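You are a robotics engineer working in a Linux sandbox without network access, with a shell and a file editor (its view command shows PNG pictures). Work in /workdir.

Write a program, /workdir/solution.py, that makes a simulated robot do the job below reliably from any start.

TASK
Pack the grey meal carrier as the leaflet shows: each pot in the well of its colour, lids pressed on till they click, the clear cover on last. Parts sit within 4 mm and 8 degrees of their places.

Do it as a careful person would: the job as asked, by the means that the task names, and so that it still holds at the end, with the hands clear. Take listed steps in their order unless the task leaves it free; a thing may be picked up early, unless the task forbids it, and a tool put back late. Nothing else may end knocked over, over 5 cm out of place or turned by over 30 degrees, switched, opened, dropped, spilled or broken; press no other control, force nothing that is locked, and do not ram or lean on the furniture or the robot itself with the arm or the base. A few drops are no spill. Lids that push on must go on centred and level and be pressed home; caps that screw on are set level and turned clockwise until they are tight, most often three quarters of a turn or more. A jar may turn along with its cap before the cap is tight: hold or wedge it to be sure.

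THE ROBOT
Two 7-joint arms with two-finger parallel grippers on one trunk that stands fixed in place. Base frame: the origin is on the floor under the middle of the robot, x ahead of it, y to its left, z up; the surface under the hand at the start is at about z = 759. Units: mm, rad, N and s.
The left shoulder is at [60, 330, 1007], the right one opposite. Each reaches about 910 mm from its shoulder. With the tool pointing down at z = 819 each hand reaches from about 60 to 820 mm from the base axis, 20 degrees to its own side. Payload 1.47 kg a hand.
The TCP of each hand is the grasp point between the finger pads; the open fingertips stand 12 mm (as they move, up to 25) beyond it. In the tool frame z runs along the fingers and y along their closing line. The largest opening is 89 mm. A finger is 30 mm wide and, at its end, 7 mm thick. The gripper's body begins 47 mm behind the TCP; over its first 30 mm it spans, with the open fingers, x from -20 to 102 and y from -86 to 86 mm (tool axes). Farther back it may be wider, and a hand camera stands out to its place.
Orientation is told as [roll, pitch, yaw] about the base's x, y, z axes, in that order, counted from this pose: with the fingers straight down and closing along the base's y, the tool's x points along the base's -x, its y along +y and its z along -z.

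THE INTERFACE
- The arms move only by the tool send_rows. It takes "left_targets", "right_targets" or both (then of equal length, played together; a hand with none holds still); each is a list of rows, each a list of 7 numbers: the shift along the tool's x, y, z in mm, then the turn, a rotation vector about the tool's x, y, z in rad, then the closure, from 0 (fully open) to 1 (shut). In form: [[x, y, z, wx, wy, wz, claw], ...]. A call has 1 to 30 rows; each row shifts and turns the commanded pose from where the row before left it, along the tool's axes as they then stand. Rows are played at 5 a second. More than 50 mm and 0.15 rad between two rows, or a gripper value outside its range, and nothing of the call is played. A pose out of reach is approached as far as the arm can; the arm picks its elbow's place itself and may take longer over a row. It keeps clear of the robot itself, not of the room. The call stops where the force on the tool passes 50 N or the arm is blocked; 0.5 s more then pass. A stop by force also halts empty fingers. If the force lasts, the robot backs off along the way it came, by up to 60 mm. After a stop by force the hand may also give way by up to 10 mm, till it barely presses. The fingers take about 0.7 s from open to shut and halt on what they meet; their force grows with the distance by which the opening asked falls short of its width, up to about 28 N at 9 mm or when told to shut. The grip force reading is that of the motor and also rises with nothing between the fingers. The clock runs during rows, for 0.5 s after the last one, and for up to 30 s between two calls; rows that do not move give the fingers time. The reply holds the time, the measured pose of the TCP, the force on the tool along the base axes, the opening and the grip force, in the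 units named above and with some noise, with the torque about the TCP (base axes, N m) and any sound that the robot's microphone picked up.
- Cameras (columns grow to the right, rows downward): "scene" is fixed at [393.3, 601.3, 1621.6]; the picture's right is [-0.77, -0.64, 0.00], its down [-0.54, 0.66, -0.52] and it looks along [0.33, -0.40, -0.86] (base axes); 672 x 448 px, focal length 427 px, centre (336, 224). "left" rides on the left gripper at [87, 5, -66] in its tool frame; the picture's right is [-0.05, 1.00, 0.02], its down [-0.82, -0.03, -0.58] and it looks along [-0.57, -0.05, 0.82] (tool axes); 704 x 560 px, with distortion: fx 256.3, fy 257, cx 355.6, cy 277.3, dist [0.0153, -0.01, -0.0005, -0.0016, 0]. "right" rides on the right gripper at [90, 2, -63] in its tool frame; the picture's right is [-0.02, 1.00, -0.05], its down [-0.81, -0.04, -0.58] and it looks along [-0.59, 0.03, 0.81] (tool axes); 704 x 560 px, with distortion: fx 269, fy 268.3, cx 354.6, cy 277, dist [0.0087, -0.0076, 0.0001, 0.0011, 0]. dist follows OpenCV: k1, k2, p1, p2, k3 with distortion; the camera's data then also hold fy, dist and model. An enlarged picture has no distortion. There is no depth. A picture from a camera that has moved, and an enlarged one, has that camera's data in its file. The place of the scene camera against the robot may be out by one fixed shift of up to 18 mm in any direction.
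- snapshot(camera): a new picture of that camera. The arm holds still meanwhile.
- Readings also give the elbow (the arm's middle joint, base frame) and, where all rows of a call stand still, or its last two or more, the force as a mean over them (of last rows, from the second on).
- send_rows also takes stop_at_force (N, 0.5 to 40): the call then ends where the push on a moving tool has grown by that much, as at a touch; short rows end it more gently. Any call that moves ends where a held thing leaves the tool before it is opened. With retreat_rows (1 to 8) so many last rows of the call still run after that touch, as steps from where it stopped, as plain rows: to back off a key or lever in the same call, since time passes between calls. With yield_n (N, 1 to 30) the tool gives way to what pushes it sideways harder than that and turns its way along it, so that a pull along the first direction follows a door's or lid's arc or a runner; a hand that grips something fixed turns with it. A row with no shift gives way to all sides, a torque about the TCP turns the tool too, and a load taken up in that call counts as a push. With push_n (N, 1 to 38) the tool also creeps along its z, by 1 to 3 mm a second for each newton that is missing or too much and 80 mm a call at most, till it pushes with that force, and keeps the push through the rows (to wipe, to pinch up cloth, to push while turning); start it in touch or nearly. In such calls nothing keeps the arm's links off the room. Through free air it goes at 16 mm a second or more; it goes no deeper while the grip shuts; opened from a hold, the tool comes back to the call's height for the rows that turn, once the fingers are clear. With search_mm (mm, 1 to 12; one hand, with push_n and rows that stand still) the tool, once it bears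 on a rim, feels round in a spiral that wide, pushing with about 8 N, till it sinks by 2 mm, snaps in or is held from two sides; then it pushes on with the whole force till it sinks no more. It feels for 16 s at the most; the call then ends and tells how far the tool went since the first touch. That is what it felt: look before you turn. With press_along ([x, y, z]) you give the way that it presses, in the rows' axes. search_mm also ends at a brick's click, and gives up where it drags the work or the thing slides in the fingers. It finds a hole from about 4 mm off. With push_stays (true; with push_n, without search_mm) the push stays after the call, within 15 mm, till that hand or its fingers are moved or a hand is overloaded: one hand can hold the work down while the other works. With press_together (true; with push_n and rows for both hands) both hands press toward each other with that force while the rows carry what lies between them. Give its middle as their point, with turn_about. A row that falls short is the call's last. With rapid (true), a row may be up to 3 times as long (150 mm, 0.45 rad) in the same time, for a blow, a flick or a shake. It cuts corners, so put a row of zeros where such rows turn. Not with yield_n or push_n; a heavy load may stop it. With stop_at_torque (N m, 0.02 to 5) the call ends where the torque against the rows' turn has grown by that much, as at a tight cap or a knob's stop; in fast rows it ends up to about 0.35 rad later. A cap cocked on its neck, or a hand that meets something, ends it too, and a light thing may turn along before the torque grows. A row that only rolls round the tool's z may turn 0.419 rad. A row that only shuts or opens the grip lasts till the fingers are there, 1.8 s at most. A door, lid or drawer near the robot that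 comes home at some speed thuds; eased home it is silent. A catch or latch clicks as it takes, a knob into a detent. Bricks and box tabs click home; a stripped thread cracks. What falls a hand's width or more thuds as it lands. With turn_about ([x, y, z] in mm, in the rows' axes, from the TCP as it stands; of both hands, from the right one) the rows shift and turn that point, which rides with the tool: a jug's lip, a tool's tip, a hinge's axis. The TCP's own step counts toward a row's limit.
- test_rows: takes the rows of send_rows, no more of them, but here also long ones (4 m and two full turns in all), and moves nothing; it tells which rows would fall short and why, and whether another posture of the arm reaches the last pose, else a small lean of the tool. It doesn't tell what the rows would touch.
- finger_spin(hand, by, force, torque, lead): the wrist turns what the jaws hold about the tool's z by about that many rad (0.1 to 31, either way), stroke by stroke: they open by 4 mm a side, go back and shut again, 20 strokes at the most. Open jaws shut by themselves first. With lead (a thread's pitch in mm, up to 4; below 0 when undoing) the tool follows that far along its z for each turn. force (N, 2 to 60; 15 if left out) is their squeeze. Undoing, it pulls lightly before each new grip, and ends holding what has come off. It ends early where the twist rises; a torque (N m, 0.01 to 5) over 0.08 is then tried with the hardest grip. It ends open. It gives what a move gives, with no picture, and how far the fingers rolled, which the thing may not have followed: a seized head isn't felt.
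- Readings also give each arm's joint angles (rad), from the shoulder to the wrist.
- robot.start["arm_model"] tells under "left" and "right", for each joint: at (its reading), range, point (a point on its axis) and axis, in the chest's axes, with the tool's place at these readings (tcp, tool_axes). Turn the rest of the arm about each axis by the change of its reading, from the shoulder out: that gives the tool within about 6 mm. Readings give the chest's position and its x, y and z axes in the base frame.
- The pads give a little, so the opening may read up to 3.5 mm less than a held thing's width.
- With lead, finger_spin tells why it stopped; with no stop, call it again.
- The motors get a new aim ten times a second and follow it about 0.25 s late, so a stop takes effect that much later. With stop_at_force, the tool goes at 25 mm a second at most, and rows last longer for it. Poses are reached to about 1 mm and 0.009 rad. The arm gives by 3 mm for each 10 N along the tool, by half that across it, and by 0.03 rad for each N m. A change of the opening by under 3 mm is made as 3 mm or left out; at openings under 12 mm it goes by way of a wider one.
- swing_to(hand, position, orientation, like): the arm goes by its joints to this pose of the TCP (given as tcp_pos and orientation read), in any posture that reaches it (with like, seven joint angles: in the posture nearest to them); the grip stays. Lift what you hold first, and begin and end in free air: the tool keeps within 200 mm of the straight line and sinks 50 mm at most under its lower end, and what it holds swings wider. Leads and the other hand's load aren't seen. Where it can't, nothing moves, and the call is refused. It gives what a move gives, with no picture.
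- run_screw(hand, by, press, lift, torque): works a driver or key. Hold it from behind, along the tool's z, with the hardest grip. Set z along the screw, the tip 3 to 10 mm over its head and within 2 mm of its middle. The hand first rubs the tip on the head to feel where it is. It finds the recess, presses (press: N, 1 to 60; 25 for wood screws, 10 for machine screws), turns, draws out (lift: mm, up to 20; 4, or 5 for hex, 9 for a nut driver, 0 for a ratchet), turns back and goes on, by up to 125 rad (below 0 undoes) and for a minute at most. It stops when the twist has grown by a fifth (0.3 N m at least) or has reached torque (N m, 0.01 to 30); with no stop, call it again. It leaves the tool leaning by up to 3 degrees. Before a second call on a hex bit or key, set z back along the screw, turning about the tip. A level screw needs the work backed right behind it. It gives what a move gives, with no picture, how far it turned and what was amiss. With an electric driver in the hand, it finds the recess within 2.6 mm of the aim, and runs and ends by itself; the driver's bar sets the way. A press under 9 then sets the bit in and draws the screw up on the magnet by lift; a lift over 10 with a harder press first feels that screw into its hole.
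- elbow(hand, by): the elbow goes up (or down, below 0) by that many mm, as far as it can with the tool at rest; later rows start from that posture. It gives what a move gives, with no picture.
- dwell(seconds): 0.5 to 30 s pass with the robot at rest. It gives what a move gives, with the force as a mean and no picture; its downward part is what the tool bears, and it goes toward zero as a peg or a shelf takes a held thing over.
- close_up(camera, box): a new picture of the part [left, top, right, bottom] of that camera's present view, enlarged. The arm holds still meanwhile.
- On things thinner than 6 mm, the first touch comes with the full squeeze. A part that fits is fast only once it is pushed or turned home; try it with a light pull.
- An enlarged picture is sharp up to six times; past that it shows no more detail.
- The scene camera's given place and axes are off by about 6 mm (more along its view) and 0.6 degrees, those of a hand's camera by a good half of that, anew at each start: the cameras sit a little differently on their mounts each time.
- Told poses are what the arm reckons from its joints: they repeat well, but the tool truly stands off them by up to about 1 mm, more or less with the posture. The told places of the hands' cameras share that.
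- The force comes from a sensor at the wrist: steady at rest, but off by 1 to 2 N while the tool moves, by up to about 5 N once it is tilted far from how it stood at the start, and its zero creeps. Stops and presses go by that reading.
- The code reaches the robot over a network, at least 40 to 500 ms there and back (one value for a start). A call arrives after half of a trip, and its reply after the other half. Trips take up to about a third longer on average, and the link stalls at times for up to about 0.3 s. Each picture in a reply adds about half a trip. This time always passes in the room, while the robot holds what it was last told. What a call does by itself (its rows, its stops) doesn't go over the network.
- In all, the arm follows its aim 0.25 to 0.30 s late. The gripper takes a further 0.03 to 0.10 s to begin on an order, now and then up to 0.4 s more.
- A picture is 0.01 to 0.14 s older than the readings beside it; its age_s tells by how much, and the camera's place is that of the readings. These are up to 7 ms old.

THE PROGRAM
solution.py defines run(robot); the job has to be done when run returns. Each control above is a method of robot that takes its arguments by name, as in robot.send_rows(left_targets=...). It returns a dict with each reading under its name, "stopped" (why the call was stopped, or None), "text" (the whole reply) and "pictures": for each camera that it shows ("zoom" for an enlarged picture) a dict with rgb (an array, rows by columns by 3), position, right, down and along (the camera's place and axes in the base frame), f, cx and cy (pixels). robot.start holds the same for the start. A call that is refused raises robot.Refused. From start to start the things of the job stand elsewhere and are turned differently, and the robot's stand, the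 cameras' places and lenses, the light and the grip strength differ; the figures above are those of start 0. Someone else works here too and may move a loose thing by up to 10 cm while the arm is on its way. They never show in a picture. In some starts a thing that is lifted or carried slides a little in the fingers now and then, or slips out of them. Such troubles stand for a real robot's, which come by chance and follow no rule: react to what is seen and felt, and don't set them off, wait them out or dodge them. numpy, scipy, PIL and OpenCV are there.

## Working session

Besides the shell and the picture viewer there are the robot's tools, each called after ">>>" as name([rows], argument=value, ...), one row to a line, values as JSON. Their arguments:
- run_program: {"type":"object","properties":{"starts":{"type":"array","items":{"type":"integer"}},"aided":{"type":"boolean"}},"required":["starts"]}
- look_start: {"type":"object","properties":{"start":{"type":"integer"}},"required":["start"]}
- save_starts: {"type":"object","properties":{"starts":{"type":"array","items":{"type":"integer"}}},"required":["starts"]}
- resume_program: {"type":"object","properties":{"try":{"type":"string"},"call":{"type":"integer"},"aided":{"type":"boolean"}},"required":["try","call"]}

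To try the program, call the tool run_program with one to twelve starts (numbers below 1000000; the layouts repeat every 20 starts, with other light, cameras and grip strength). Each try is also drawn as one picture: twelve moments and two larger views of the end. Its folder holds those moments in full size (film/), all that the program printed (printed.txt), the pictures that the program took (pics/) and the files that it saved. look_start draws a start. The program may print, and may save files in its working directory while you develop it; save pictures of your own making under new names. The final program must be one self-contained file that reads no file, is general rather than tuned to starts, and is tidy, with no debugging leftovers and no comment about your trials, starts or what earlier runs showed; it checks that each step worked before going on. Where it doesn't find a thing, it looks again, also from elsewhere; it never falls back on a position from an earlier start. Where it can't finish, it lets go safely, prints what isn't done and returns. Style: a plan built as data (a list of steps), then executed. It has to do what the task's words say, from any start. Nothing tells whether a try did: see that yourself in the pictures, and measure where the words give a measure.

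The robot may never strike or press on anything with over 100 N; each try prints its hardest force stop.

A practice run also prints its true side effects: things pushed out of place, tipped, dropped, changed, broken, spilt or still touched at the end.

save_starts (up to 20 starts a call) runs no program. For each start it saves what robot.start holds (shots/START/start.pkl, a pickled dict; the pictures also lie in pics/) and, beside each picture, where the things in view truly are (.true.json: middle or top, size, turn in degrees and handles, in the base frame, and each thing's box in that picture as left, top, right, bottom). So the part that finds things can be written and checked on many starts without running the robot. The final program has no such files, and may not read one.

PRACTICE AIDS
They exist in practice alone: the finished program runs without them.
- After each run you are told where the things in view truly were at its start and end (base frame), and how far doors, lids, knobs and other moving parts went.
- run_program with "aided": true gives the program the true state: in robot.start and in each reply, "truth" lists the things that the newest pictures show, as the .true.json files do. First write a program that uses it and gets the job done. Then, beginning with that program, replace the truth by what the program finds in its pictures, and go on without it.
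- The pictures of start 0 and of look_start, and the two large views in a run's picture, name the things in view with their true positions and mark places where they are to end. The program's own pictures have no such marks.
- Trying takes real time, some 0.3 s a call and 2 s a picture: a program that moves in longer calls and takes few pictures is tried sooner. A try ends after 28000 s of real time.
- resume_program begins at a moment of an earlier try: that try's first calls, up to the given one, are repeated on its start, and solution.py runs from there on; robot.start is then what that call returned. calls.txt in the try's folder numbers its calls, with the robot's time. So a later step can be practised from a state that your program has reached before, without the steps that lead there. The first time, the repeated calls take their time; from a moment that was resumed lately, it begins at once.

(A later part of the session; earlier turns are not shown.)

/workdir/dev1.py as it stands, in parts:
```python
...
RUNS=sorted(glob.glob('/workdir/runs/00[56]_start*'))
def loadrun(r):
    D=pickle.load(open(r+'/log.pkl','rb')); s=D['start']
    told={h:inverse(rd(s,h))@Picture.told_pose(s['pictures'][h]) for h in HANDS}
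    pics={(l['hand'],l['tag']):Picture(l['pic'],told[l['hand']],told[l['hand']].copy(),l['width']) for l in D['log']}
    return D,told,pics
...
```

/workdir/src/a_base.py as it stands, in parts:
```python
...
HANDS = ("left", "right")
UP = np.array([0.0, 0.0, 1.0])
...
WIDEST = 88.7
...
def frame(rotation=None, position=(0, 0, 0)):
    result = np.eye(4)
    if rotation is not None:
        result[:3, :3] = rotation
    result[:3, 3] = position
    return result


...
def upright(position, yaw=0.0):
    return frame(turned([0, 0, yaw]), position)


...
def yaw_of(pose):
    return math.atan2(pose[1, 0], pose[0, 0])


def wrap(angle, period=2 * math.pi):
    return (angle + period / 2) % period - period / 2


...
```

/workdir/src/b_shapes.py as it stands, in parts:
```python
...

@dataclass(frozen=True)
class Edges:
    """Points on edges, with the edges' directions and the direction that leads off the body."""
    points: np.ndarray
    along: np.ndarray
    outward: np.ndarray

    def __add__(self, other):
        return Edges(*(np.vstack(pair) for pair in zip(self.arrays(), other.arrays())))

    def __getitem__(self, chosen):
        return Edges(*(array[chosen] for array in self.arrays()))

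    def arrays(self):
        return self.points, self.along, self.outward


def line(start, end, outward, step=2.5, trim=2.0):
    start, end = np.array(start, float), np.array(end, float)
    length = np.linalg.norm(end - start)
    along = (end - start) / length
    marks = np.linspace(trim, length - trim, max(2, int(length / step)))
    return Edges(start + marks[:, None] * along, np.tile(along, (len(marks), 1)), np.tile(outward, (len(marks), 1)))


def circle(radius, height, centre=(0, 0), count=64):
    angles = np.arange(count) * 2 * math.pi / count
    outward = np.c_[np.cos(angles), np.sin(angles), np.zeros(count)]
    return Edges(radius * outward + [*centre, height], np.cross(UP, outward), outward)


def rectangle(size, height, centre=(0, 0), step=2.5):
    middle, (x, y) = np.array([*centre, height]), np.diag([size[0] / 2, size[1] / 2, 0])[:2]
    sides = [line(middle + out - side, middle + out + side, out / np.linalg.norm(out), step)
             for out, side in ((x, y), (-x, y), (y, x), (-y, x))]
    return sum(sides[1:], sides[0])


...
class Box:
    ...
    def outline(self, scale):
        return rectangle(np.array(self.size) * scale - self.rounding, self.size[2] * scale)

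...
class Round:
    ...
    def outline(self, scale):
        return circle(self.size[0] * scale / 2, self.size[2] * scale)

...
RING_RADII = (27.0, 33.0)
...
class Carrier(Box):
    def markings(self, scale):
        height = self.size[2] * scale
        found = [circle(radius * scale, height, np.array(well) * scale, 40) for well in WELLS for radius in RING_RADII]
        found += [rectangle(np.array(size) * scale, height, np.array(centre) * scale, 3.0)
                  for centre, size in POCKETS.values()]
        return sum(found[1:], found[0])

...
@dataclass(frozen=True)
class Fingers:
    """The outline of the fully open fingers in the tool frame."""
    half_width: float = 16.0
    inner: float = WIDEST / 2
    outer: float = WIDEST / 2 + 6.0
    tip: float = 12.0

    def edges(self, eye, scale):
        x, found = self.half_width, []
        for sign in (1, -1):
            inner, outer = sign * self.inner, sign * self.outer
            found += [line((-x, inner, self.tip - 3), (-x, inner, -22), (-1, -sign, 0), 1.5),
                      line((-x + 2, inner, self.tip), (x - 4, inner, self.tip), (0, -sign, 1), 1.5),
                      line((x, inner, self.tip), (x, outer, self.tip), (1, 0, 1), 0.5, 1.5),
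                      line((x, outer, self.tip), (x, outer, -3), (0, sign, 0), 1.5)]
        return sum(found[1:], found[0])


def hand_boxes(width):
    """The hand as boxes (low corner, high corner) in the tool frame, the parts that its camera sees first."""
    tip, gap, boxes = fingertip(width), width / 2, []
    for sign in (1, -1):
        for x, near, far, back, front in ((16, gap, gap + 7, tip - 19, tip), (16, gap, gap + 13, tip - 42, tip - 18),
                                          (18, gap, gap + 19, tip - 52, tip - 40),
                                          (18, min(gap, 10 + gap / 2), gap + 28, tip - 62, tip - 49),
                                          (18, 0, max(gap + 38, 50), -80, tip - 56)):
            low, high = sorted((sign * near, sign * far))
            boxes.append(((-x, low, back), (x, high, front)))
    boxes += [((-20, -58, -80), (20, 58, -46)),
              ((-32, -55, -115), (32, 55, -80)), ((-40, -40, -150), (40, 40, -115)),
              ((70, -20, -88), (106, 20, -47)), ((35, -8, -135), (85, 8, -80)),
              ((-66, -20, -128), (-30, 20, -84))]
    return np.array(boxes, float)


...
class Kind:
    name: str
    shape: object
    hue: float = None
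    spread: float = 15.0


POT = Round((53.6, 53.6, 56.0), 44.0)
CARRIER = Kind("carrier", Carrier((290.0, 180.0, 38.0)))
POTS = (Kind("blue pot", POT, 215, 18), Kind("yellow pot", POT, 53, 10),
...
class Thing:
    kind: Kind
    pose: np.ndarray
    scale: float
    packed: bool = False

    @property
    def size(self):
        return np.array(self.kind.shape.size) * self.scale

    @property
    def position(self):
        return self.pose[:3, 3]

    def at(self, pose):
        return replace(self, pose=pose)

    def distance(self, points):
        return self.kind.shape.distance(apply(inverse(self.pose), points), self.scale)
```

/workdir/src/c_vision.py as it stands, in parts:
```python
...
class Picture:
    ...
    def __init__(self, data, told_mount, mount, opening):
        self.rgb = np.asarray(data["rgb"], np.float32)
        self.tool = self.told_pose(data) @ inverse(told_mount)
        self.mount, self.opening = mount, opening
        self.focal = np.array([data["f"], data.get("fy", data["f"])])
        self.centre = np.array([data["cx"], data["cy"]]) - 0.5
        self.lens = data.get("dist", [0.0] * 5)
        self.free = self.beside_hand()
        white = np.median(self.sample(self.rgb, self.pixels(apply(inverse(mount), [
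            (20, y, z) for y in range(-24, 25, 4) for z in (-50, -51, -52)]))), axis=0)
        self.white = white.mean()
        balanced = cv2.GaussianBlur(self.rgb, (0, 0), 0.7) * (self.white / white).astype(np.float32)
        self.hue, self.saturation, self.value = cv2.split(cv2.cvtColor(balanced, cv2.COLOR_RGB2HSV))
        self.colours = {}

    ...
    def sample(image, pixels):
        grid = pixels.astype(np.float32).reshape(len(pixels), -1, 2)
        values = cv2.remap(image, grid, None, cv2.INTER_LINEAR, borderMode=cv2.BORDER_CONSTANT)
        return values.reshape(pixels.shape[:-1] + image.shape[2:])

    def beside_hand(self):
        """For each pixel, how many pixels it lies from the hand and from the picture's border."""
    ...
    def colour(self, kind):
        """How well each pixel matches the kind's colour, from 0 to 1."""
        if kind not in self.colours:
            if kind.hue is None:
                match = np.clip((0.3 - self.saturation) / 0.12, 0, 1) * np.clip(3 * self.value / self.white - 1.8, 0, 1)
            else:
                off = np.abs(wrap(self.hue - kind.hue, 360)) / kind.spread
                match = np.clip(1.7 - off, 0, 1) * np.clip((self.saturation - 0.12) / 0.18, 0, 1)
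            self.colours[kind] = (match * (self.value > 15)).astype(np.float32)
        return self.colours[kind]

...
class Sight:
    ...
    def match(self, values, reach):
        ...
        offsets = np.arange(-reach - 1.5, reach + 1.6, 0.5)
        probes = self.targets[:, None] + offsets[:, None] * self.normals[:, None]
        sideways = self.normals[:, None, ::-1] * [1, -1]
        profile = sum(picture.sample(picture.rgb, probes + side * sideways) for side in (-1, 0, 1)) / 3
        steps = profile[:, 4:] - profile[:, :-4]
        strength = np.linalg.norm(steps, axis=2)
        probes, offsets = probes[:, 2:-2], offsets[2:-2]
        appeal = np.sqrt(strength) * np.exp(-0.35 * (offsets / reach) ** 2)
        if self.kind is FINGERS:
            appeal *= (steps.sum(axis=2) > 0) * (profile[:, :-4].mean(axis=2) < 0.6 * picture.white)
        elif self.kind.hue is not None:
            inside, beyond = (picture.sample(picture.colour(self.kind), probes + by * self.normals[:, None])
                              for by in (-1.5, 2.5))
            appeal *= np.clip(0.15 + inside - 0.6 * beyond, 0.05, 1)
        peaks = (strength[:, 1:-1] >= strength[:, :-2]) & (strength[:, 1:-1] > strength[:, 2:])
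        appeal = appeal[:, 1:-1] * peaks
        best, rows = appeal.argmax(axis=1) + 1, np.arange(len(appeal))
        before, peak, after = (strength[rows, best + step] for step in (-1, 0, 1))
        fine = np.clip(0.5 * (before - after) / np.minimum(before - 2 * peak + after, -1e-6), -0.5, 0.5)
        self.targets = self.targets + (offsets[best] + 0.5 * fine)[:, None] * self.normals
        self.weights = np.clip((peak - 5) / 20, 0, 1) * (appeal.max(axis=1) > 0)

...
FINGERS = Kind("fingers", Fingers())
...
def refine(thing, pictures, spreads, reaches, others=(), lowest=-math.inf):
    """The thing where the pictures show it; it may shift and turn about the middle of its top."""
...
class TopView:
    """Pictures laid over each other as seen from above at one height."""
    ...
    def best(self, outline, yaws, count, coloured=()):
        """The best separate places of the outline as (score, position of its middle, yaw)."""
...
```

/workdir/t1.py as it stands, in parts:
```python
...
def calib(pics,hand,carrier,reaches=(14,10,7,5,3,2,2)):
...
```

```bash
cd /workdir; python3 - <<'E'
s=open('src/b_shapes.py').read()
s=s.replace('''    """Points on edges, with the edges' directions and the direction that leads off the body."""
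    points: np.ndarray
    along: np.ndarray
    outward: np.ndarray

    def __add__(self, other):
        return Edges(*(np.vstack(pair) for pair in zip(self.arrays(), other.arrays())))
''','''    """Points on edges, the edges' directions, the way off the shape, and whether the shape is dark there."""
    points: np.ndarray
    along: np.ndarray
    outward: np.ndarray
    dark: np.ndarray

    def __add__(self, other):
        return Edges(*(np.concatenate(pair) for pair in zip(self.arrays(), other.arrays())))
''').replace("return self.points, self.along, self.outward\n","return self.points, self.along, self.outward, self.dark\n")
s=s.replace("def line(start, end, outward, step=2.5, trim=2.0):","def line(start, end, outward, step=2.5, trim=2.0, dark=False):")
s=s.replace("""    return Edges(start + marks[:, None] * along, np.tile(along, (len(marks), 1)), np.tile(outward, (len(marks), 1)))
""","""    return Edges(start + marks[:, None] * along, np.tile(along, (len(marks), 1)),
                 np.tile(outward, (len(marks), 1)), np.full(len(marks), dark))
""")
s=s.replace("def circle(radius, height, centre=(0, 0), count=64):","def circle(radius, height, centre=(0, 0), count=64, dark=False):").replace("np.cross(UP, outward), outward)","np.cross(UP, outward), outward, np.full(count, dark))")
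s=s.replace("def rectangle(size, height, centre=(0, 0), step=2.5):","def rectangle(size, height, centre=(0, 0), step=2.5, dark=False):").replace("out / np.linalg.norm(out), step)","out / np.linalg.norm(out), step, dark=dark)")
s=s.replace("RING_RADII = (27.0, 33.0)","WELL_RADIUS, RING_RADIUS = 26.5, 33.0")
s=s.replace("""        found = [circle(radius * scale, height, np.array(well) * scale, 40) for well in WELLS for radius in RING_RADII]
        found += [rectangle(np.array(size) * scale, height, np.array(centre) * scale, 3.0)""","""        found = [circle(radius * scale, height, np.array(well) * scale, 40, dark=radius == WELL_RADIUS)
                 for well in WELLS for radius in (WELL_RADIUS, RING_RADIUS)]
        found += [rectangle(np.array(size) * scale, height, np.array(centre) * scale, 3.0, dark=True)""")
a=s.index("@dataclass(frozen=True)\nclass Fingers"); b=s.index("def hand_boxes")
s=s[:a]+'''class Fingers:
    """The outline of the fully open fingers in the tool frame."""

    @staticmethod
    def edges(eye, scale):
        found = []
        for sign in (1, -1):
            pad, back = sign * WIDEST / 2, sign * 51.4
            found += [line((-14.0, pad, 7), (-14.0, pad, -22), (-1, -sign, 0), 1.5, dark=True),
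                      line((-12, pad, 10.25), (11, pad, 10.25), (0, -sign, 1), 1.5, dark=True),
                      line((16, sign * 46, 9.5), (16, sign * 50.5, 9.5), (1, 0, 1), 0.4, 0.8, dark=True),
                      line((16, back, 10), (16, back, -4), (0, sign, 0), 1.0, dark=True)]
        return sum(found[1:], found[0])


'''+s[b:]
s=s.replace('''    hue: float = None
    spread: float = 15.0
''','''    hue: float = None
    spread: float = 180.0
''').replace('''Carrier((290.0, 180.0, 38.0)))''','''Carrier((290.0, 180.0, 38.0)), 0)''')
open('src/b_shapes.py','w').write(s)
s=open('src/c_vision.py').read()
a=s.index("        white = np.median("); b=s.index("        self.hue, self.sat")
s=s[:a]+'''        white = self.cast()
        balanced = cv2.GaussianBlur(self.rgb, (0, 0), 0.7) * (white.mean() / white).astype(np.float32)
'''+s[b:]
s=s.replace('''    @property
    def camera(self):''','''    def cast(self):
        """The colour that grey has in this picture: most of what a hand looks down on is steel or grey plastic."""
        colours = self.rgb[::4, ::4][self.free[::4, ::4] > 4] + 1
        shares = colours / colours.mean(axis=1, keepdims=True)
        grey = np.ones(3)
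        for width in (0.2, 0.12, 0.08):
            weights = np.exp(-0.5 * np.sum((shares - grey) ** 2, axis=1) / width ** 2) * colours.mean(axis=1)
            grey = weights @ shares / weights.sum()
        return grey

    @property
    def camera(self):''')
s=s.replace("match = np.clip((0.3 - self.saturation) / 0.12, 0, 1) * np.clip(3 * self.value / self.white - 1.8, 0, 1)","bright = np.percentile(self.value[::4, ::4], 97)\n                match = np.clip((0.3 - self.saturation) / 0.12, 0, 1) * np.clip(4 * self.value / bright - 2.2, 0, 1)")
s=s.replace("""        if self.kind is FINGERS:
            appeal *= (steps.sum(axis=2) > 0) * (profile[:, :-4].mean(axis=2) < 0.6 * picture.white)
        elif self.kind.hue is not None:
            inside, beyond = (picture.sample(picture.colour(self.kind), probes + by * self.normals[:, None])
                              for by in (-1.5, 2.5))
            appeal *= np.clip(0.15 + inside - 0.6 * beyond, 0.05, 1)
""","""        coloured = 1.0
        if self.kind.hue is not None:
            inside, beyond = (picture.sample(picture.colour(self.kind), probes + by * self.normals[:, None])
                              for by in (-1.5, 2.5))
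            coloured = np.clip(0.15 + inside - 0.6 * beyond, 0.05, 1)
        appeal *= np.where(edges.dark[usable, None], steps.sum(axis=2) > 0, coloured)
""")
open('src/c_vision.py','w').write(s)
E
export OMP_NUM_THREADS=1; python3 t1.py
```

```text
_start0 l [-4.3 -4.3  0.3] [0.48 0.17 0.01] [-0.5 -0.1 -0. ] -0.3 -0.1 0.98 0.4 0.5s
_start0 r [ 1.   0.6 -4. ] [ 0.27 -0.23  0.14] [-0.4  0.   0.3] -0.3 0.2 0.98 0.1 0.2s
start21 l [-5.3 -1.2  2.9] [ 0.06  0.1  -0.09] [ 0.1 -0.4  0.3] -0.1 -0.4 0.97 0.4 0.5s
start21 r [-0.9 -0.8 -3.3] [-0.04  0.44  0.07] [-0.2 -0.7 -0.7] -0.1 0.1 1.00 0.2 0.2s
start22 l [-7.2  1.6  3.3] [-0.15  0.32 -0.16] [0.8 0.4 0.4] -0.4 -0.8 0.98 0.5 0.5s
start22 r [3.6 0.7 3.3] [-0.2   0.04  0.34] [1.  0.7 0.3] -0.3 -0.3 0.99 0.2 0.2s
start23 l [-1.9  0.5 -1.7] [0.17 0.09 0.12] [-1.5 -0.9 -1.1] -0.6 -0.7 0.99 0.5 0.5s
start23 r [ 6.3 -6.5 -5.8] [ 0.02  0.21 -0.07] [-0.6 -0.3 -0.3] -0.5 -0.4 0.92 0.1 0.2s
start24 l [-3.4  1.7  3.7] [-0.14  0.35 -0.34] [0.5 0.1 0.4] 0.3 0.7 0.97 0.2 0.5s
start24 r [ 0.1 -1.8  0.5] [-0.1   0.02 -0.14] [ 0.6 -0.5  0.7] 0.3 0.5 0.99 0.2 0.2s
start26 l [-0.8  3.1  3. ] [ 0.07 -0.07 -0.08] [ 0.1 -0.7  0.9] 0.0 -0.2 0.97 0.2 0.5s
start26 r [ 3.7 -2.7 -3. ] [ 0.49  0.31 -0.11] [-0.   0.3 -0.4] 0.1 0.2 0.99 0.2 0.2s
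start27 l [-3.1  1.3 -1. ] [-0.27  0.02 -0.04] [0.2 0.3 0.9] -0.1 -0.6 0.98 0.4 0.5s
start27 r [2.1 0.3 1. ] [-0.02 -0.28  0.44] [ 0.2 -0.9 -1.2] -0.2 -0.4 1.00 0.1 0.2s
start28 l [-1.2 -1.4  2.6] [ 0.2   0.07 -0.15] [ 0.6 -0.4 -0. ] 0.4 0.1 0.99 0.3 0.5s
start28 r [-0.4 -1.9 -4.3] [-0.08  0.13 -0.18] [ 1.  -1.6  1. ] 0.4 -0.0 0.99 0.2 0.2s
start30 l [ 6.9  3.1 -8.4] [0.15 0.49 0.02] [ 0.7 -0.6 -0.2] 0.1 -0.2 0.98 0.3 0.5s
start30 r [-0.7  0.1 -2.3] [-0.06 -0.09 -0.07] [ 0.6 -0.4 -0.8] 0.2 0.4 1.00 0.1 0.2s
start32 l [-0.9 -0.1  3.6] [-0.2   0.17 -0.18] [0.7 0.8 0.3] -0.1 -0.5 0.97 0.4 0.5s
start32 r [ 1.4  0.7 -2.3] [0.35 0.07 0.21] [ 0.7 -0.5  0.9] -0.2 -0.3 1.00 0.3 0.2s
start33 l [ 2.4 -1.3 -1.1] [0.2  0.03 0.11] [0.3 0.4 0.9] -0.1 0.1 0.98 0.3 0.5s
start33 r [-2.7  0.6  3.6] [-0.15 -0.06 -0.04] [ 0.3 -0.9  0.8] -0.1 0.6 0.99 0.2 0.2s
start34 l [1.  0.  3.1] [-0.03 -0.03 -0.15] [ 0.3 -0.3 -0.3] 0.2 -0.8 0.99 0.2 0.5s
start34 r [ 4.9  0.3 -3.3] [0.12 0.22 0.06] [0.1 0.7 0.1] 0.3 -0.1 0.99 0.1 0.2s
start39 l [-3.1  0.5  4.8] [-0.22 -0.09 -0.1 ] [-0.3 -0.7  0.5] 0.3 -0.5 0.98 0.2 0.5s
start39 r [-1.2 -2.3 -6. ] [-0.14 -0.09  0.1 ] [-0.3 -1.1 -0.4] 0.3 -0.4 0.99 0.1 0.2s
```

```bash
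cd /workdir; cat > t5.py <<'E'
from t1 import *
np.set_printoptions(suppress=True,linewidth=200)
def prepare(run):
    D,told,pics=loadrun(run); c=D['truth'][0]; cars={}
    for h in HANDS:
        P=[p for (hh,t),p in pics.items() if hh==h and t in ('s1','s2','c1','c2','c3','cover')]
        m,car,r,S=calib(P,h,Thing(CARRIER,upright([*c['centre'][:2],c['foot_top_z'][0]],math.radians(c['yaw'])),c['size'][0]/290))
        for (hh,t),p in pics.items():
            if hh==h: p.mount=m; p.free=p.beside_hand()
        cars[h]=car
    return D,pics,cars['left']
NAMES={'cold pack':'cold pack','juice':'apple juice brick','oatcakes':'oatcake packet','lid':'portion lid','cover':'carrier cover'}
def err(D,t):
    n=NAMES.get(t.kind.name,'portion pot'); c=[x for x in D['truth'] if x['name']==n]
    x=min(c,key=lambda x:np.linalg.norm(t.position[:2]-x['centre'][:2]))
    return np.r_[t.position[:2]-x['centre'][:2],0 if t.kind.shape.is_round else wrap(math.degrees(yaw_of(t.pose))-x['yaw'],180)].round(1)
AREA=((440,1020),(-420,700))
def detect(kind,P,car,others,count,area=AREA):
    s=car.scale; foot=car.position[2]+(COVER.size[2]*s if kind is HANDLE else 0)
    tv=TopView(P,foot+kind.shape.size[2]*s,area,others,kind)
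    yaws=[0.0] if kind.shape.is_round else np.radians(np.arange(0,180,6 if kind is COLD_PACK or kind is HANDLE else 10))
    out=[]
    for sc,p,yaw in tv.best(kind.shape.outline(s),yaws,count,(0.95,) if kind in POTS else (0.3,0.7)):
        out.append((sc,Thing(kind,upright([*p[:2],foot],yaw),s)))
    return out
if __name__=='__main__':
  ALL={}
  for run in RUNS:
    D,pics,car=prepare(run); P=[p for (h,t),p in pics.items() if t in('s1','s2')]
    things=[car]; t0=time.time(); txt=''
    for kind,n in ((COLD_PACK,1),(HANDLE,1),(OATCAKES,1),*[(k,1) for k in POTS],(JUICE,1),(LID,4)):
        c=detect(kind,P,car,things,n+1)
        for sc,t in c[:n]:
            t2,r=refine(t,P,[3,3,0,0,0,0 if kind.shape.is_round else .1],(5,3,2),things)
            things.append(t2); txt+=f'{kind.name[:4]} {sc:.2f} {r.agreeing:.2f} {err(D,t2)} '
        txt+=f'/{c[n][0]:.2f}| '
    print(run[-7:],txt,'%.1fs'%(time.time()-t0),flush=True)
    ALL[run]=[(t.kind.name,t.pose,t.scale) for t in things]
  pickle.dump(ALL,open('tmp/ALL.pkl','wb'))
E
export OMP_NUM_THREADS=1; python3 t5.py | sed 's/  */ /g'
```

```text
_start0 cold 0.71 0.99 [-0.6 -0. -0.1] /0.53| cove 0.64 0.47 [-3.8 0.3 -0.4] /0.37| oatc 0.67 0.78 [ 0.1 0.4 -1.2] /0.20| blue 0.68 0.73 [-1.3 0.7 0. ] /0.34| yell 0.78 0.76 [-0.3 -0.4 0. ] /0.27| red 0.74 0.79 [-1.1 -0.2 0. ] /0.31| gree 0.72 0.86 [-0. 0.7 0. ] /0.25| juic 0.69 0.89 [-0.1 0.1 -0.6] /0.27| lid 0.86 1.00 [-0.5 -0.7 0. ] lid 0.76 0.95 [-0.2 0.1 0. ] lid 0.68 0.88 [0. 0.2 0. ] lid 0.60 0.83 [-0.3 0.5 0. ] /0.21| 6.6s
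start21 cold 0.61 0.87 [ 0.1 -0. 0. ] /0.52| cove 0.58 0.42 [ 4.1 -1.2 0.1] /0.33| oatc 0.74 0.90 [ 0.4 -1.1 -1. ] /0.24| blue 0.60 0.72 [-0.8 0.2 0. ] /0.23| yell 0.77 0.94 [-0.7 0.3 0. ] /0.23| red 0.68 0.80 [0. 0.9 0. ] /0.22| gree 0.65 0.79 [ 1. -0.8 0. ] /0.12| juic 0.53 0.96 [-1.2 -0.8 1.1] /0.20| lid 0.78 0.99 [0.2 0.1 0. ] lid 0.76 0.99 [-0. -0.2 0. ] lid 0.71 0.94 [0.3 0. 0. ] lid 0.67 0.95 [ 0.2 -0.3 0. ] /0.23| 6.4s
start22 cold 0.73 0.90 [ 0.5 -1. -0.4] /0.56| cove 0.57 0.55 [-3.8 1. -0.3] /0.30| oatc 0.69 0.84 [ 0.8 0.5 -2.2] /0.19| blue 0.49 0.86 [1.3 0.1 0. ] /0.23| yell 0.72 0.80 [ 1.5 -0.2 0. ] /0.20| red 0.74 0.77 [0.3 0.4 0. ] /0.18| gree 0.68 0.81 [ 0.5 -0. 0. ] /0.13| juic 0.67 0.87 [-0. -0.6 -2.3] /0.18| lid 0.80 0.99 [1.1 0.1 0. ] lid 0.79 0.95 [ 1.2 -0.1 0. ] lid 0.70 0.86 [1.9 0.3 0. ] lid 0.66 0.93 [1.1 0.3 0. ] /0.17| 6.3s
start23 cold 0.60 0.98 [-0.6 -0.3 -0.5] /0.47| cove 0.49 0.57 [-4.3 -0. 0.7] /0.22| oatc 0.59 0.82 [-0.9 0.6 -1.4] /0.24| blue 0.63 0.64 [-1.6 -1. 0. ] /0.35| yell 0.69 0.78 [-0.1 -0.6 0. ] /0.29| red 0.73 0.78 [-0. -0.5 0. ] /0.31| gree 0.74 0.73 [-1.2 -0.7 0. ] /0.19| juic 0.57 0.80 [-1. -0.3 -1.3] /0.16| lid 0.88 0.85 [-1.2 -0.1 0. ] lid 0.85 0.90 [-1.2 -0.4 0. ] lid 0.82 0.89 [-0.6 0.5 0. ] lid 0.75 0.85 [-0.2 0.3 0. ] /0.25| 6.8s
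start24 cold 0.74 0.99 [0. 0.3 0.3] /0.51| cove 0.54 0.53 [-3.6 1.9 -0.5] /0.25| oatc 0.68 0.83 [-0.1 -0.1 -0.7] /0.17| blue 0.56 0.86 [ 0.5 -0.1 0. ] /0.22| yell 0.72 0.82 [0.2 0. 0. ] /0.29| red 0.71 0.90 [0.5 0.6 0. ] /0.21| gree 0.78 0.88 [0.6 0.8 0. ] /0.15| juic 0.71 0.93 [ 0.3 0.4 -0.7] /0.21| lid 0.84 0.95 [-0. -0.3 0. ] lid 0.79 0.96 [0.1 0.2 0. ] lid 0.74 0.97 [0.8 0.2 0. ] lid 0.69 0.85 [ 0.7 -0.4 0. ] /0.23| 6.7s
start26 cold 0.69 0.98 [-0.4 -0.4 -0. ] /0.45| cove 0.55 0.47 [-4.6 -0.4 -0.2] /0.28| oatc 0.72 0.89 [-0.1 1.1 -1.8] /0.23| blue 0.58 0.82 [-0.3 -0.9 0. ] /0.24| yell 0.77 0.87 [-0.2 -0.6 0. ] /0.24| red 0.74 0.90 [0. 0.2 0. ] /0.22| gree 0.65 0.84 [-1. 0.8 0. ] /0.10| juic 0.56 0.94 [-0.3 -0. 0.6] /0.25| lid 0.85 0.93 [ 0.1 -0. 0. ] lid 0.82 0.95 [-0.8 0.6 0. ] lid 0.75 0.94 [0.5 0.1 0. ] lid 0.68 0.89 [-0.5 0.6 0. ] /0.30| 7.2s
start27 cold 0.72 0.96 [ 0.5 -0.9 0.3] /0.50| cove 0.52 0.62 [-2.9 0.3 -0.6] /0.25| oatc 0.73 0.78 [ 0.7 -0.1 -0.6] /0.20| blue 0.71 0.72 [-1. -1.3 0. ] /0.28| yell 0.70 0.87 [ 2. -1.1 0. ] /0.26| red 0.67 0.71 [1. 0.5 0. ] /0.26| gree 0.71 0.70 [-1.1 -0.4 0. ] /0.15| juic 0.68 0.87 [ 0.7 -0.1 -1.9] /0.24| lid 0.84 0.75 [0.7 0.1 0. ] lid 0.83 0.89 [ 0.3 -0.2 0. ] lid 0.71 0.72 [1.5 0.5 0. ] lid 0.68 0.76 [ 1. -1.1 0. ] /0.28| 6.8s
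start28 cold 0.69 0.98 [-0. -0.2 -0.3] /0.47| cove 0.52 0.47 [-3.4 -0.6 -0.2] /0.38| oatc 0.74 0.95 [ 0.3 -0.7 -0.8] /0.14| blue 0.50 0.75 [ 0.4 -0.1 0. ] /0.34| yell 0.78 0.85 [ 1.2 -0.2 0. ] /0.36| red 0.76 0.88 [-0.2 -0.6 0. ] /0.32| gree 0.73 0.91 [-0. -1. 0.] /0.28| juic 0.71 0.95 [ 0.9 -1.2 -0.6] /0.32| lid 0.88 0.91 [-0.3 -0.4 0. ] lid 0.86 0.89 [ 0.3 -0.7 0. ] lid 0.78 0.90 [ 0.5 -0.2 0. ] lid 0.67 0.78 [0.2 0.3 0. ] /0.25| 6.7s
start30 cold 0.67 0.96 [ 0.5 -0.5 -0.5] /0.53| cove 0.60 0.50 [-2.3 -0.1 0.2] /0.36| oatc 0.64 0.84 [ 0.6 -0.4 0.4] /0.25| blue 0.64 0.87 [ 1.4 -0.1 0. ] /0.28| yell 0.74 0.91 [0.5 0.3 0. ] /0.32| red 0.71 0.80 [-0.2 -0.4 0. ] /0.22| gree 0.70 0.87 [ 0.2 -0.4 0. ] /0.21| juic 0.65 0.95 [ 0.4 -0.2 -1. ] /0.25| lid 0.80 0.98 [0.4 0. 0. ] lid 0.73 0.96 [ 0.9 -0.4 0. ] lid 0.72 0.98 [-0.1 -0.3 0. ] lid 0.69 0.95 [0.6 0.2 0. ] /0.17| 6.6s
start32 cold 0.67 0.98 [-0.3 0.7 0. ] /0.45| cove 0.53 0.59 [-2.3 1.3 -2.5] /0.33| oatc 0.65 0.85 [-0.1 0.7 0.1] /0.14| blue 0.61 0.84 [1.1 0.5 0. ] /0.22| yell 0.77 0.89 [-0.3 0.9 0. ] /0.27| red 0.78 0.90 [-0.6 1.2 0. ] /0.20| gree 0.73 0.84 [-0.8 -0.1 0. ] /0.14| juic 0.58 0.91 [-0.5 1. 1.2] /0.16| lid 0.80 0.90 [0.3 1.2 0. ] lid 0.78 0.98 [0.3 0.3 0. ] lid 0.75 0.92 [0.9 0.2 0. ] lid 0.73 0.97 [ 0.3 -0.1 0. ] /0.20| 6.6s
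start33 cold 0.75 0.96 [ 0.7 0.1 -0.2] /0.55| cove 0.58 0.59 [3.4 1.1 2.1] /0.36| oatc 0.69 0.90 [ 0.2 -0.5 -0.2] /0.20| blue 0.55 0.75 [ 0.6 -0. 0. ] /0.26| yell 0.80 0.83 [-0.1 -0.6 0. ] /0.30| red 0.69 0.88 [-0.8 -0.9 0. ] /0.24| gree 0.60 0.91 [ 0.5 -0.4 0. ] /0.12| juic 0.67 0.85 [-0.5 -0.9 0.5] /0.29| lid 0.81 0.98 [-0.1 -0.8 0. ] lid 0.79 0.99 [ 0.3 -0.7 0. ] lid 0.74 0.92 [ 0.3 -0.4 0. ] lid 0.74 0.97 [ 0.4 -0.5 0. ] /0.19| 6.4s
start34 cold 0.77 0.97 [-0.3 0.3 -0.1] /0.58| cove 0.56 0.48 [ 2.6 0.5 -0.7] /0.31| oatc 0.74 0.92 [0.9 1. 1. ] /0.24| blue 0.68 0.77 [1.6 1.5 0. ] /0.27| yell 0.66 0.82 [0.6 1.2 0. ] /0.22| red 0.70 0.88 [0.9 1.5 0. ] /0.22| gree 0.56 0.87 [0.4 0.8 0. ] /0.18| juic 0.62 0.93 [ 0.2 0.9 -1. ] /0.18| lid 0.84 0.92 [0.7 0.7 0. ] lid 0.81 0.91 [0.6 0.5 0. ] lid 0.69 0.90 [1.1 0.8 0. ] lid 0.68 0.83 [0.9 0.5 0. ] /0.20| 6.3s
start39 cold 0.75 0.93 [0.6 0.2 0.3] /0.58| cove 0.54 0.52 [-4.1 -0.5 -2. ] /0.29| oatc 0.67 0.86 [-0. -0.2 -0. ] /0.22| blue 0.67 0.76 [-0.8 -0.3 0. ] /0.28| yell 0.76 0.82 [-0.2 0.2 0. ] /0.33| red 0.74 0.83 [-0.8 0.2 0. ] /0.22| gree 0.77 0.76 [-1.1 -0.9 0. ] /0.15| juic 0.58 0.91 [ 0.1 -0.3 1.1] /0.27| lid 0.81 0.93 [0.4 0.6 0. ] lid 0.80 1.00 [-0.4 -0.4 0. ] lid 0.73 0.90 [ 0. -0.4 0. ] lid 0.66 0.93 [-0.9 -0.3 0. ] /0.23| 6.3s
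```

```bash
cd /workdir && ls && wc -l src/* && cat src/a_base.py src/b_shapes.py
```

```text
dev0.py
dev1.py
mont.py
pics
runs
shots
solution.py
src
start0
t1.py
t2.py
t3.py
t4.py
t5.py
tmp
  138 src/a_base.py
  211 src/b_shapes.py
  269 src/c_vision.py
   47 src/gather.py
  665 total
import math
from dataclasses import dataclass, field, replace

import cv2
import numpy as np
from scipy.optimize import least_squares
from scipy.spatial.transform import Rotation

HANDS = ("left", "right")
UP = np.array([0.0, 0.0, 1.0])
TOOL_AT_ZERO = np.diag([-1.0, 1.0, -1.0])
WIDEST = 88.7


class Trouble(Exception):
    """A step did not work out."""


# ---------------------------------------------------------------- frames

def frame(rotation=None, position=(0, 0, 0)):
    result = np.eye(4)
    if rotation is not None:
        result[:3, :3] = rotation
    result[:3, 3] = position
    return result


def turned(rotvec):
    return cv2.Rodrigues(np.asarray(rotvec, float))[0]


def rotvec_of(rotation):
    return Rotation.from_matrix(rotation).as_rotvec()


def upright(position, yaw=0.0):
    return frame(turned([0, 0, yaw]), position)


def nudge(six):
    return frame(turned(six[3:6]), six[:3])


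def shifted(pose, by):
    return frame(pose[:3, :3], pose[:3, 3] + by)


def inverse(pose):
    return frame(pose[:3, :3].T, -pose[:3, :3].T @ pose[:3, 3])


def apply(pose, points):
    return np.asarray(points) @ pose[:3, :3].T + pose[:3, 3]


def yaw_of(pose):
    return math.atan2(pose[1, 0], pose[0, 0])


def wrap(angle, period=2 * math.pi):
    return (angle + period / 2) % period - period / 2


def tool_pose(position, heading, tilt):
    """Jaws closing level; the camera's side faces `heading` and the fingers lean that way by `tilt`."""
    ch, sh, ct, st = math.cos(heading), math.sin(heading), math.cos(tilt), math.sin(tilt)
    return frame([[ct * ch, sh, st * ch], [ct * sh, -ch, st * sh], [st, 0.0, -ct]], position)


def heading_of(tool):
    return math.atan2(tool[0, 1], -tool[1, 1])


def tilt_of(tool):
    return math.atan2(tool[2, 0], -tool[2, 2])


def fingertip(width):
    """How far the fingertips stand beyond the TCP: they swing on 55 mm links."""
    return math.sqrt(55.0 ** 2 - (width / 2 - 8.9) ** 2) - 30.0


# ---------------------------------------------------------------- the arms

class Arm:
    """Kinematics of one arm, from the model that the robot tells."""

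    def __init__(self, model, chest):
        self.zero = np.array(model["at"])
        self.limits = np.array(model["range"]) + [0.06, -0.06]
        self.points = apply(chest, model["point"])
        self.axes = np.array(model["axis"]) @ chest[:3, :3].T
        self.axes /= np.linalg.norm(self.axes, axis=1, keepdims=True)
        axes = Rotation.from_matrix(np.array(model["tool_axes"]).T).as_matrix()
        self.tool = chest @ frame(axes, model["tcp"])
        self.shoulder, elbow, wrist = self.points[[0, 3, 4]]
        self.span = np.linalg.norm(elbow - self.shoulder) + np.linalg.norm(wrist - elbow)
        offset = apply(inverse(self.tool), wrist)
        self.wrist_back, self.wrist_aside = -offset[2], math.hypot(*offset[:2])

    def forward(self, joints):
        carried, points, axes = np.eye(4), [], []
        for point, axis, change in zip(self.points, self.axes, np.asarray(joints) - self.zero):
            points.append(apply(carried, point))
            axes.append(carried[:3, :3] @ axis)
            rotation = turned(axis * change)
            carried = carried @ frame(rotation, point - rotation @ point)
        return carried @ self.tool, np.array(points), np.array(axes)

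    def bearing(self, position):
        return math.atan2(position[1] - self.shoulder[1], position[0] - self.shoulder[0])

    def wrist(self, tool):
        """Where the wrist stands when it is nearest to the shoulder."""
        behind = tool[:3, 3] - self.wrist_back * tool[:3, 2]
        across = self.shoulder - behind
        across = across - tool[:3, 2] * (across @ tool[:3, 2])
        return behind + self.wrist_aside * across / max(np.linalg.norm(across), 1e-6)

    def spare_reach(self, tool):
        return self.span - np.linalg.norm(self.wrist(tool) - self.shoulder)

    def posture(self, tool):
        """Elbow-up joint angles for a pose of the tool, or None."""
        bearing = self.bearing(tool[:3, 3])
        spin = wrap(heading_of(tool) - bearing)
        joints = np.array([bearing * self.axes[0, 2], 0.3, 0.0, 1.5, 0.0, 1.2 - tilt_of(tool),
                           -spin * (self.axes[6] @ self.tool[:3, 2])])
        for step in range(120):
            pose, points, axes = self.forward(joints)
            error = np.r_[tool[:3, 3] - pose[:3, 3], 300 * rotvec_of(tool[:3, :3] @ pose[:3, :3].T)]
            if np.linalg.norm(error) < 0.5:
                return joints
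            slopes = np.vstack([np.cross(axes, pose[:3, 3] - points).T, 300 * axes.T])
            change = slopes.T @ np.linalg.solve(slopes @ slopes.T + 100 * np.eye(6), error)
            joints = np.clip(joints + change * min(1.0, 0.25 / np.abs(change).max()), *self.limits.T)
        return None


# ---------------------------------------------------------------- shapes
# A body's frame lies at the middle of its foot. Sizes are those of the largest set; one scale fits them all.

@dataclass(frozen=True)
class Edges:
    """Points on edges, the edges' directions, the way off the shape, and whether the shape is dark there."""
    points: np.ndarray
    along: np.ndarray
    outward: np.ndarray
    dark: np.ndarray

    def __add__(self, other):
        return Edges(*(np.concatenate(pair) for pair in zip(self.arrays(), other.arrays())))

    def __getitem__(self, chosen):
        return Edges(*(array[chosen] for array in self.arrays()))

    def arrays(self):
        return self.points, self.along, self.outward, self.dark


def line(start, end, outward, step=2.5, trim=2.0, dark=False):
    start, end = np.array(start, float), np.array(end, float)
    length = np.linalg.norm(end - start)
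    along = (end - start) / length
    marks = np.linspace(trim, length - trim, max(2, int(length / step)))
    return Edges(start + marks[:, None] * along, np.tile(along, (len(marks), 1)),
                 np.tile(outward, (len(marks), 1)), np.full(len(marks), dark))


def circle(radius, height, centre=(0, 0), count=64, dark=False):
    angles = np.arange(count) * 2 * math.pi / count
    outward = np.c_[np.cos(angles), np.sin(angles), np.zeros(count)]
    return Edges(radius * outward + [*centre, height], np.cross(UP, outward), outward, np.full(count, dark))


def rectangle(size, height, centre=(0, 0), step=2.5, dark=False):
    middle, (x, y) = np.array([*centre, height]), np.diag([size[0] / 2, size[1] / 2, 0])[:2]
    sides = [line(middle + out - side, middle + out + side, out / np.linalg.norm(out), step, dark=dark)
             for out, side in ((x, y), (-x, y), (y, x), (-y, x))]
    return sum(sides[1:], sides[0])


def box_distance(points, middle, half):
    excess = np.abs(points - middle) - half
    return np.linalg.norm(np.maximum(excess, 0), axis=-1) + np.minimum(excess.max(axis=-1), 0)


@dataclass(frozen=True)
class Box:
    size: tuple
    rounding: float = 0.0
    is_round = False

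    def outline(self, scale):
        return rectangle(np.array(self.size) * scale - self.rounding, self.size[2] * scale)

    def distance(self, points, scale):
        half = np.array(self.size) * scale / 2
        return box_distance(points, half * UP, half)

    def edges(self, eye, scale):
        """The silhouette as seen from `eye`."""
        half = np.array(self.size) * scale / 2
        middle, core, unit, found = half * UP, half - self.rounding, np.eye(3), []
        for a, b, c in ((0, 1, 2), (1, 2, 0), (2, 0, 1)):
            for sign_b, sign_c in ((1, 1), (1, -1), (-1, 1), (-1, -1)):
                faces = sign_b * unit[b], sign_c * unit[c]
                centre = middle + core * (faces[0] + faces[1])
                outward = np.cross(unit[a], eye - centre)
                outward *= math.copysign(1 / np.linalg.norm(outward), outward @ (faces[0] + faces[1]))
                if min(outward @ faces[0], outward @ faces[1]) > 0:
                    centre = centre + self.rounding * outward
                    found.append(line(centre - core[a] * unit[a], centre + core[a] * unit[a], outward, trim=1.0))
        return sum(found[1:], found[0])


@dataclass(frozen=True)
class Round:
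    size: tuple
    foot: float
    is_round = True

    def outline(self, scale):
        return circle(self.size[0] * scale / 2, self.size[2] * scale)

    def distance(self, points, scale):
        radius, foot, height = self.size[0] * scale / 2, self.foot * scale / 2, self.size[2] * scale
        wall = foot + (radius - foot) * np.clip(points[..., 2] / height, 0, 1)
        flat = np.stack([np.hypot(points[..., 0], points[..., 1]) - wall,
                         np.abs(points[..., 2] - height / 2) - height / 2], axis=-1)
        return np.linalg.norm(np.maximum(flat, 0), axis=-1) + np.minimum(flat.max(axis=-1), 0)

    def edges(self, eye, scale):
        """The whole top rim and the rest of the silhouette as seen from `eye`."""
        radius, foot, height = self.size[0] * scale / 2, self.foot * scale / 2, self.size[2] * scale
        slope, low, found = (radius - foot) / height, circle(foot, 0), circle(radius, height)
        facing = np.sum((low.outward - slope * UP) * (eye - low.points), axis=1)
        found = found + low[facing > 0.25 * np.linalg.norm(eye)]
        cosine = (foot + slope * eye[2]) / max(math.hypot(*eye[:2]), 1e-6)
        if cosine < 0.9 and height > radius:
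            for sign in (1, -1):
                angle = math.atan2(eye[1], eye[0]) + sign * math.acos(cosine)
                outward = np.array([math.cos(angle), math.sin(angle), 0])
                found = found + line(foot * outward, radius * outward + height * UP, outward, trim=4.0)
        return found


WELLS = ((-98.0, 40.0), (-18.0, 40.0), (-98.0, -40.0), (-18.0, -40.0))
WELL_RADIUS, RING_RADIUS = 26.5, 33.0
POCKETS = {"cold pack": ((46.0, 0.0), (25.0, 128.0)),
           "juice": ((103.0, 36.0), (39.0, 49.0)),
           "oatcakes": ((103.0, -36.0), (31.0, 55.0))}
DECK = (278.0, 168.0)
FLOOR = 8.0


class Carrier(Box):
    def markings(self, scale):
        height = self.size[2] * scale
        found = [circle(radius * scale, height, np.array(well) * scale, 40, dark=radius == WELL_RADIUS)
                 for well in WELLS for radius in (WELL_RADIUS, RING_RADIUS)]
        found += [rectangle(np.array(size) * scale, height, np.array(centre) * scale, 3.0, dark=True)
                  for centre, size in POCKETS.values()]
        return sum(found[1:], found[0])

    def outline(self, scale):
        return self.markings(scale) + rectangle(np.array(DECK) * scale, self.size[2] * scale, step=6.0)

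    def edges(self, eye, scale):
        return self.markings(scale)


class Fingers:
    """The outline of the fully open fingers in the tool frame."""

    @staticmethod
    def edges(eye, scale):
        found = []
        for sign in (1, -1):
            pad, back = sign * WIDEST / 2, sign * 51.4
            found += [line((-14.0, pad, 7), (-14.0, pad, -22), (-1, -sign, 0), 1.5, dark=True),
                      line((-12, pad, 10.25), (11, pad, 10.25), (0, -sign, 1), 1.5, dark=True),
                      line((16, sign * 46, 9.5), (16, sign * 50.5, 9.5), (1, 0, 1), 0.4, 0.8, dark=True),
                      line((16, back, 10), (16, back, -4), (0, sign, 0), 1.0, dark=True)]
        return sum(found[1:], found[0])


def hand_boxes(width):
    """The hand as boxes (low corner, high corner) in the tool frame, the parts that its camera sees first."""
    tip, gap, boxes = fingertip(width), width / 2, []
    for sign in (1, -1):
        for x, near, far, back, front in ((16, gap, gap + 7, tip - 19, tip), (16, gap, gap + 13, tip - 42, tip - 18),
                                          (18, gap, gap + 19, tip - 52, tip - 40),
                                          (18, min(gap, 10 + gap / 2), gap + 28, tip - 62, tip - 49),
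                                          (18, 0, max(gap + 38, 50), -80, tip - 56)):
            low, high = sorted((sign * near, sign * far))
            boxes.append(((-x, low, back), (x, high, front)))
    boxes += [((-20, -58, -80), (20, 58, -46)),
              ((-32, -55, -115), (32, 55, -80)), ((-40, -40, -150), (40, 40, -115)),
              ((70, -20, -88), (106, 20, -47)), ((35, -8, -135), (85, 8, -80)),
              ((-66, -20, -128), (-30, 20, -84))]
    return np.array(boxes, float)


SEEN_BOXES = 11
CORNERS = np.array([[x, y, z] for x in (0, 1) for y in (0, 1) for z in (0, 1)])


@dataclass(frozen=True)
class Kind:
    name: str
    shape: object
    hue: float = None
    spread: float = 180.0


POT = Round((53.6, 53.6, 56.0), 44.0)
CARRIER = Kind("carrier", Carrier((290.0, 180.0, 38.0)), 0)
POTS = (Kind("blue pot", POT, 215, 18), Kind("yellow pot", POT, 53, 10),
        Kind("red pot", POT, 355, 18), Kind("green pot", POT, 110, 35))
COLD_PACK = Kind("cold pack", Box((22.0, 125.0, 62.0), 3.0), 185, 14)
JUICE = Kind("juice", Box((36.0, 46.0, 66.0), 2.0), 35, 10)
OATCAKES = Kind("oatcakes", Box((28.0, 52.0, 52.0), 2.0), 275, 25)
LID = Kind("lid", Round((60.0, 60.0, 10.5), 60.0))
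HANDLE = Kind("cover", Box((72.0, 14.0, 16.0), 3.0), 135, 25)
COVER = Box((290.0, 180.0, 60.0))


@dataclass(eq=False)
class Thing:
    kind: Kind
    pose: np.ndarray
    scale: float
    packed: bool = False

    @property
    def size(self):
        return np.array(self.kind.shape.size) * self.scale

    @property
    def position(self):
        return self.pose[:3, 3]

    def at(self, pose):
        return replace(self, pose=pose)

    def distance(self, points):
        return self.kind.shape.distance(apply(inverse(self.pose), points), self.scale)
```

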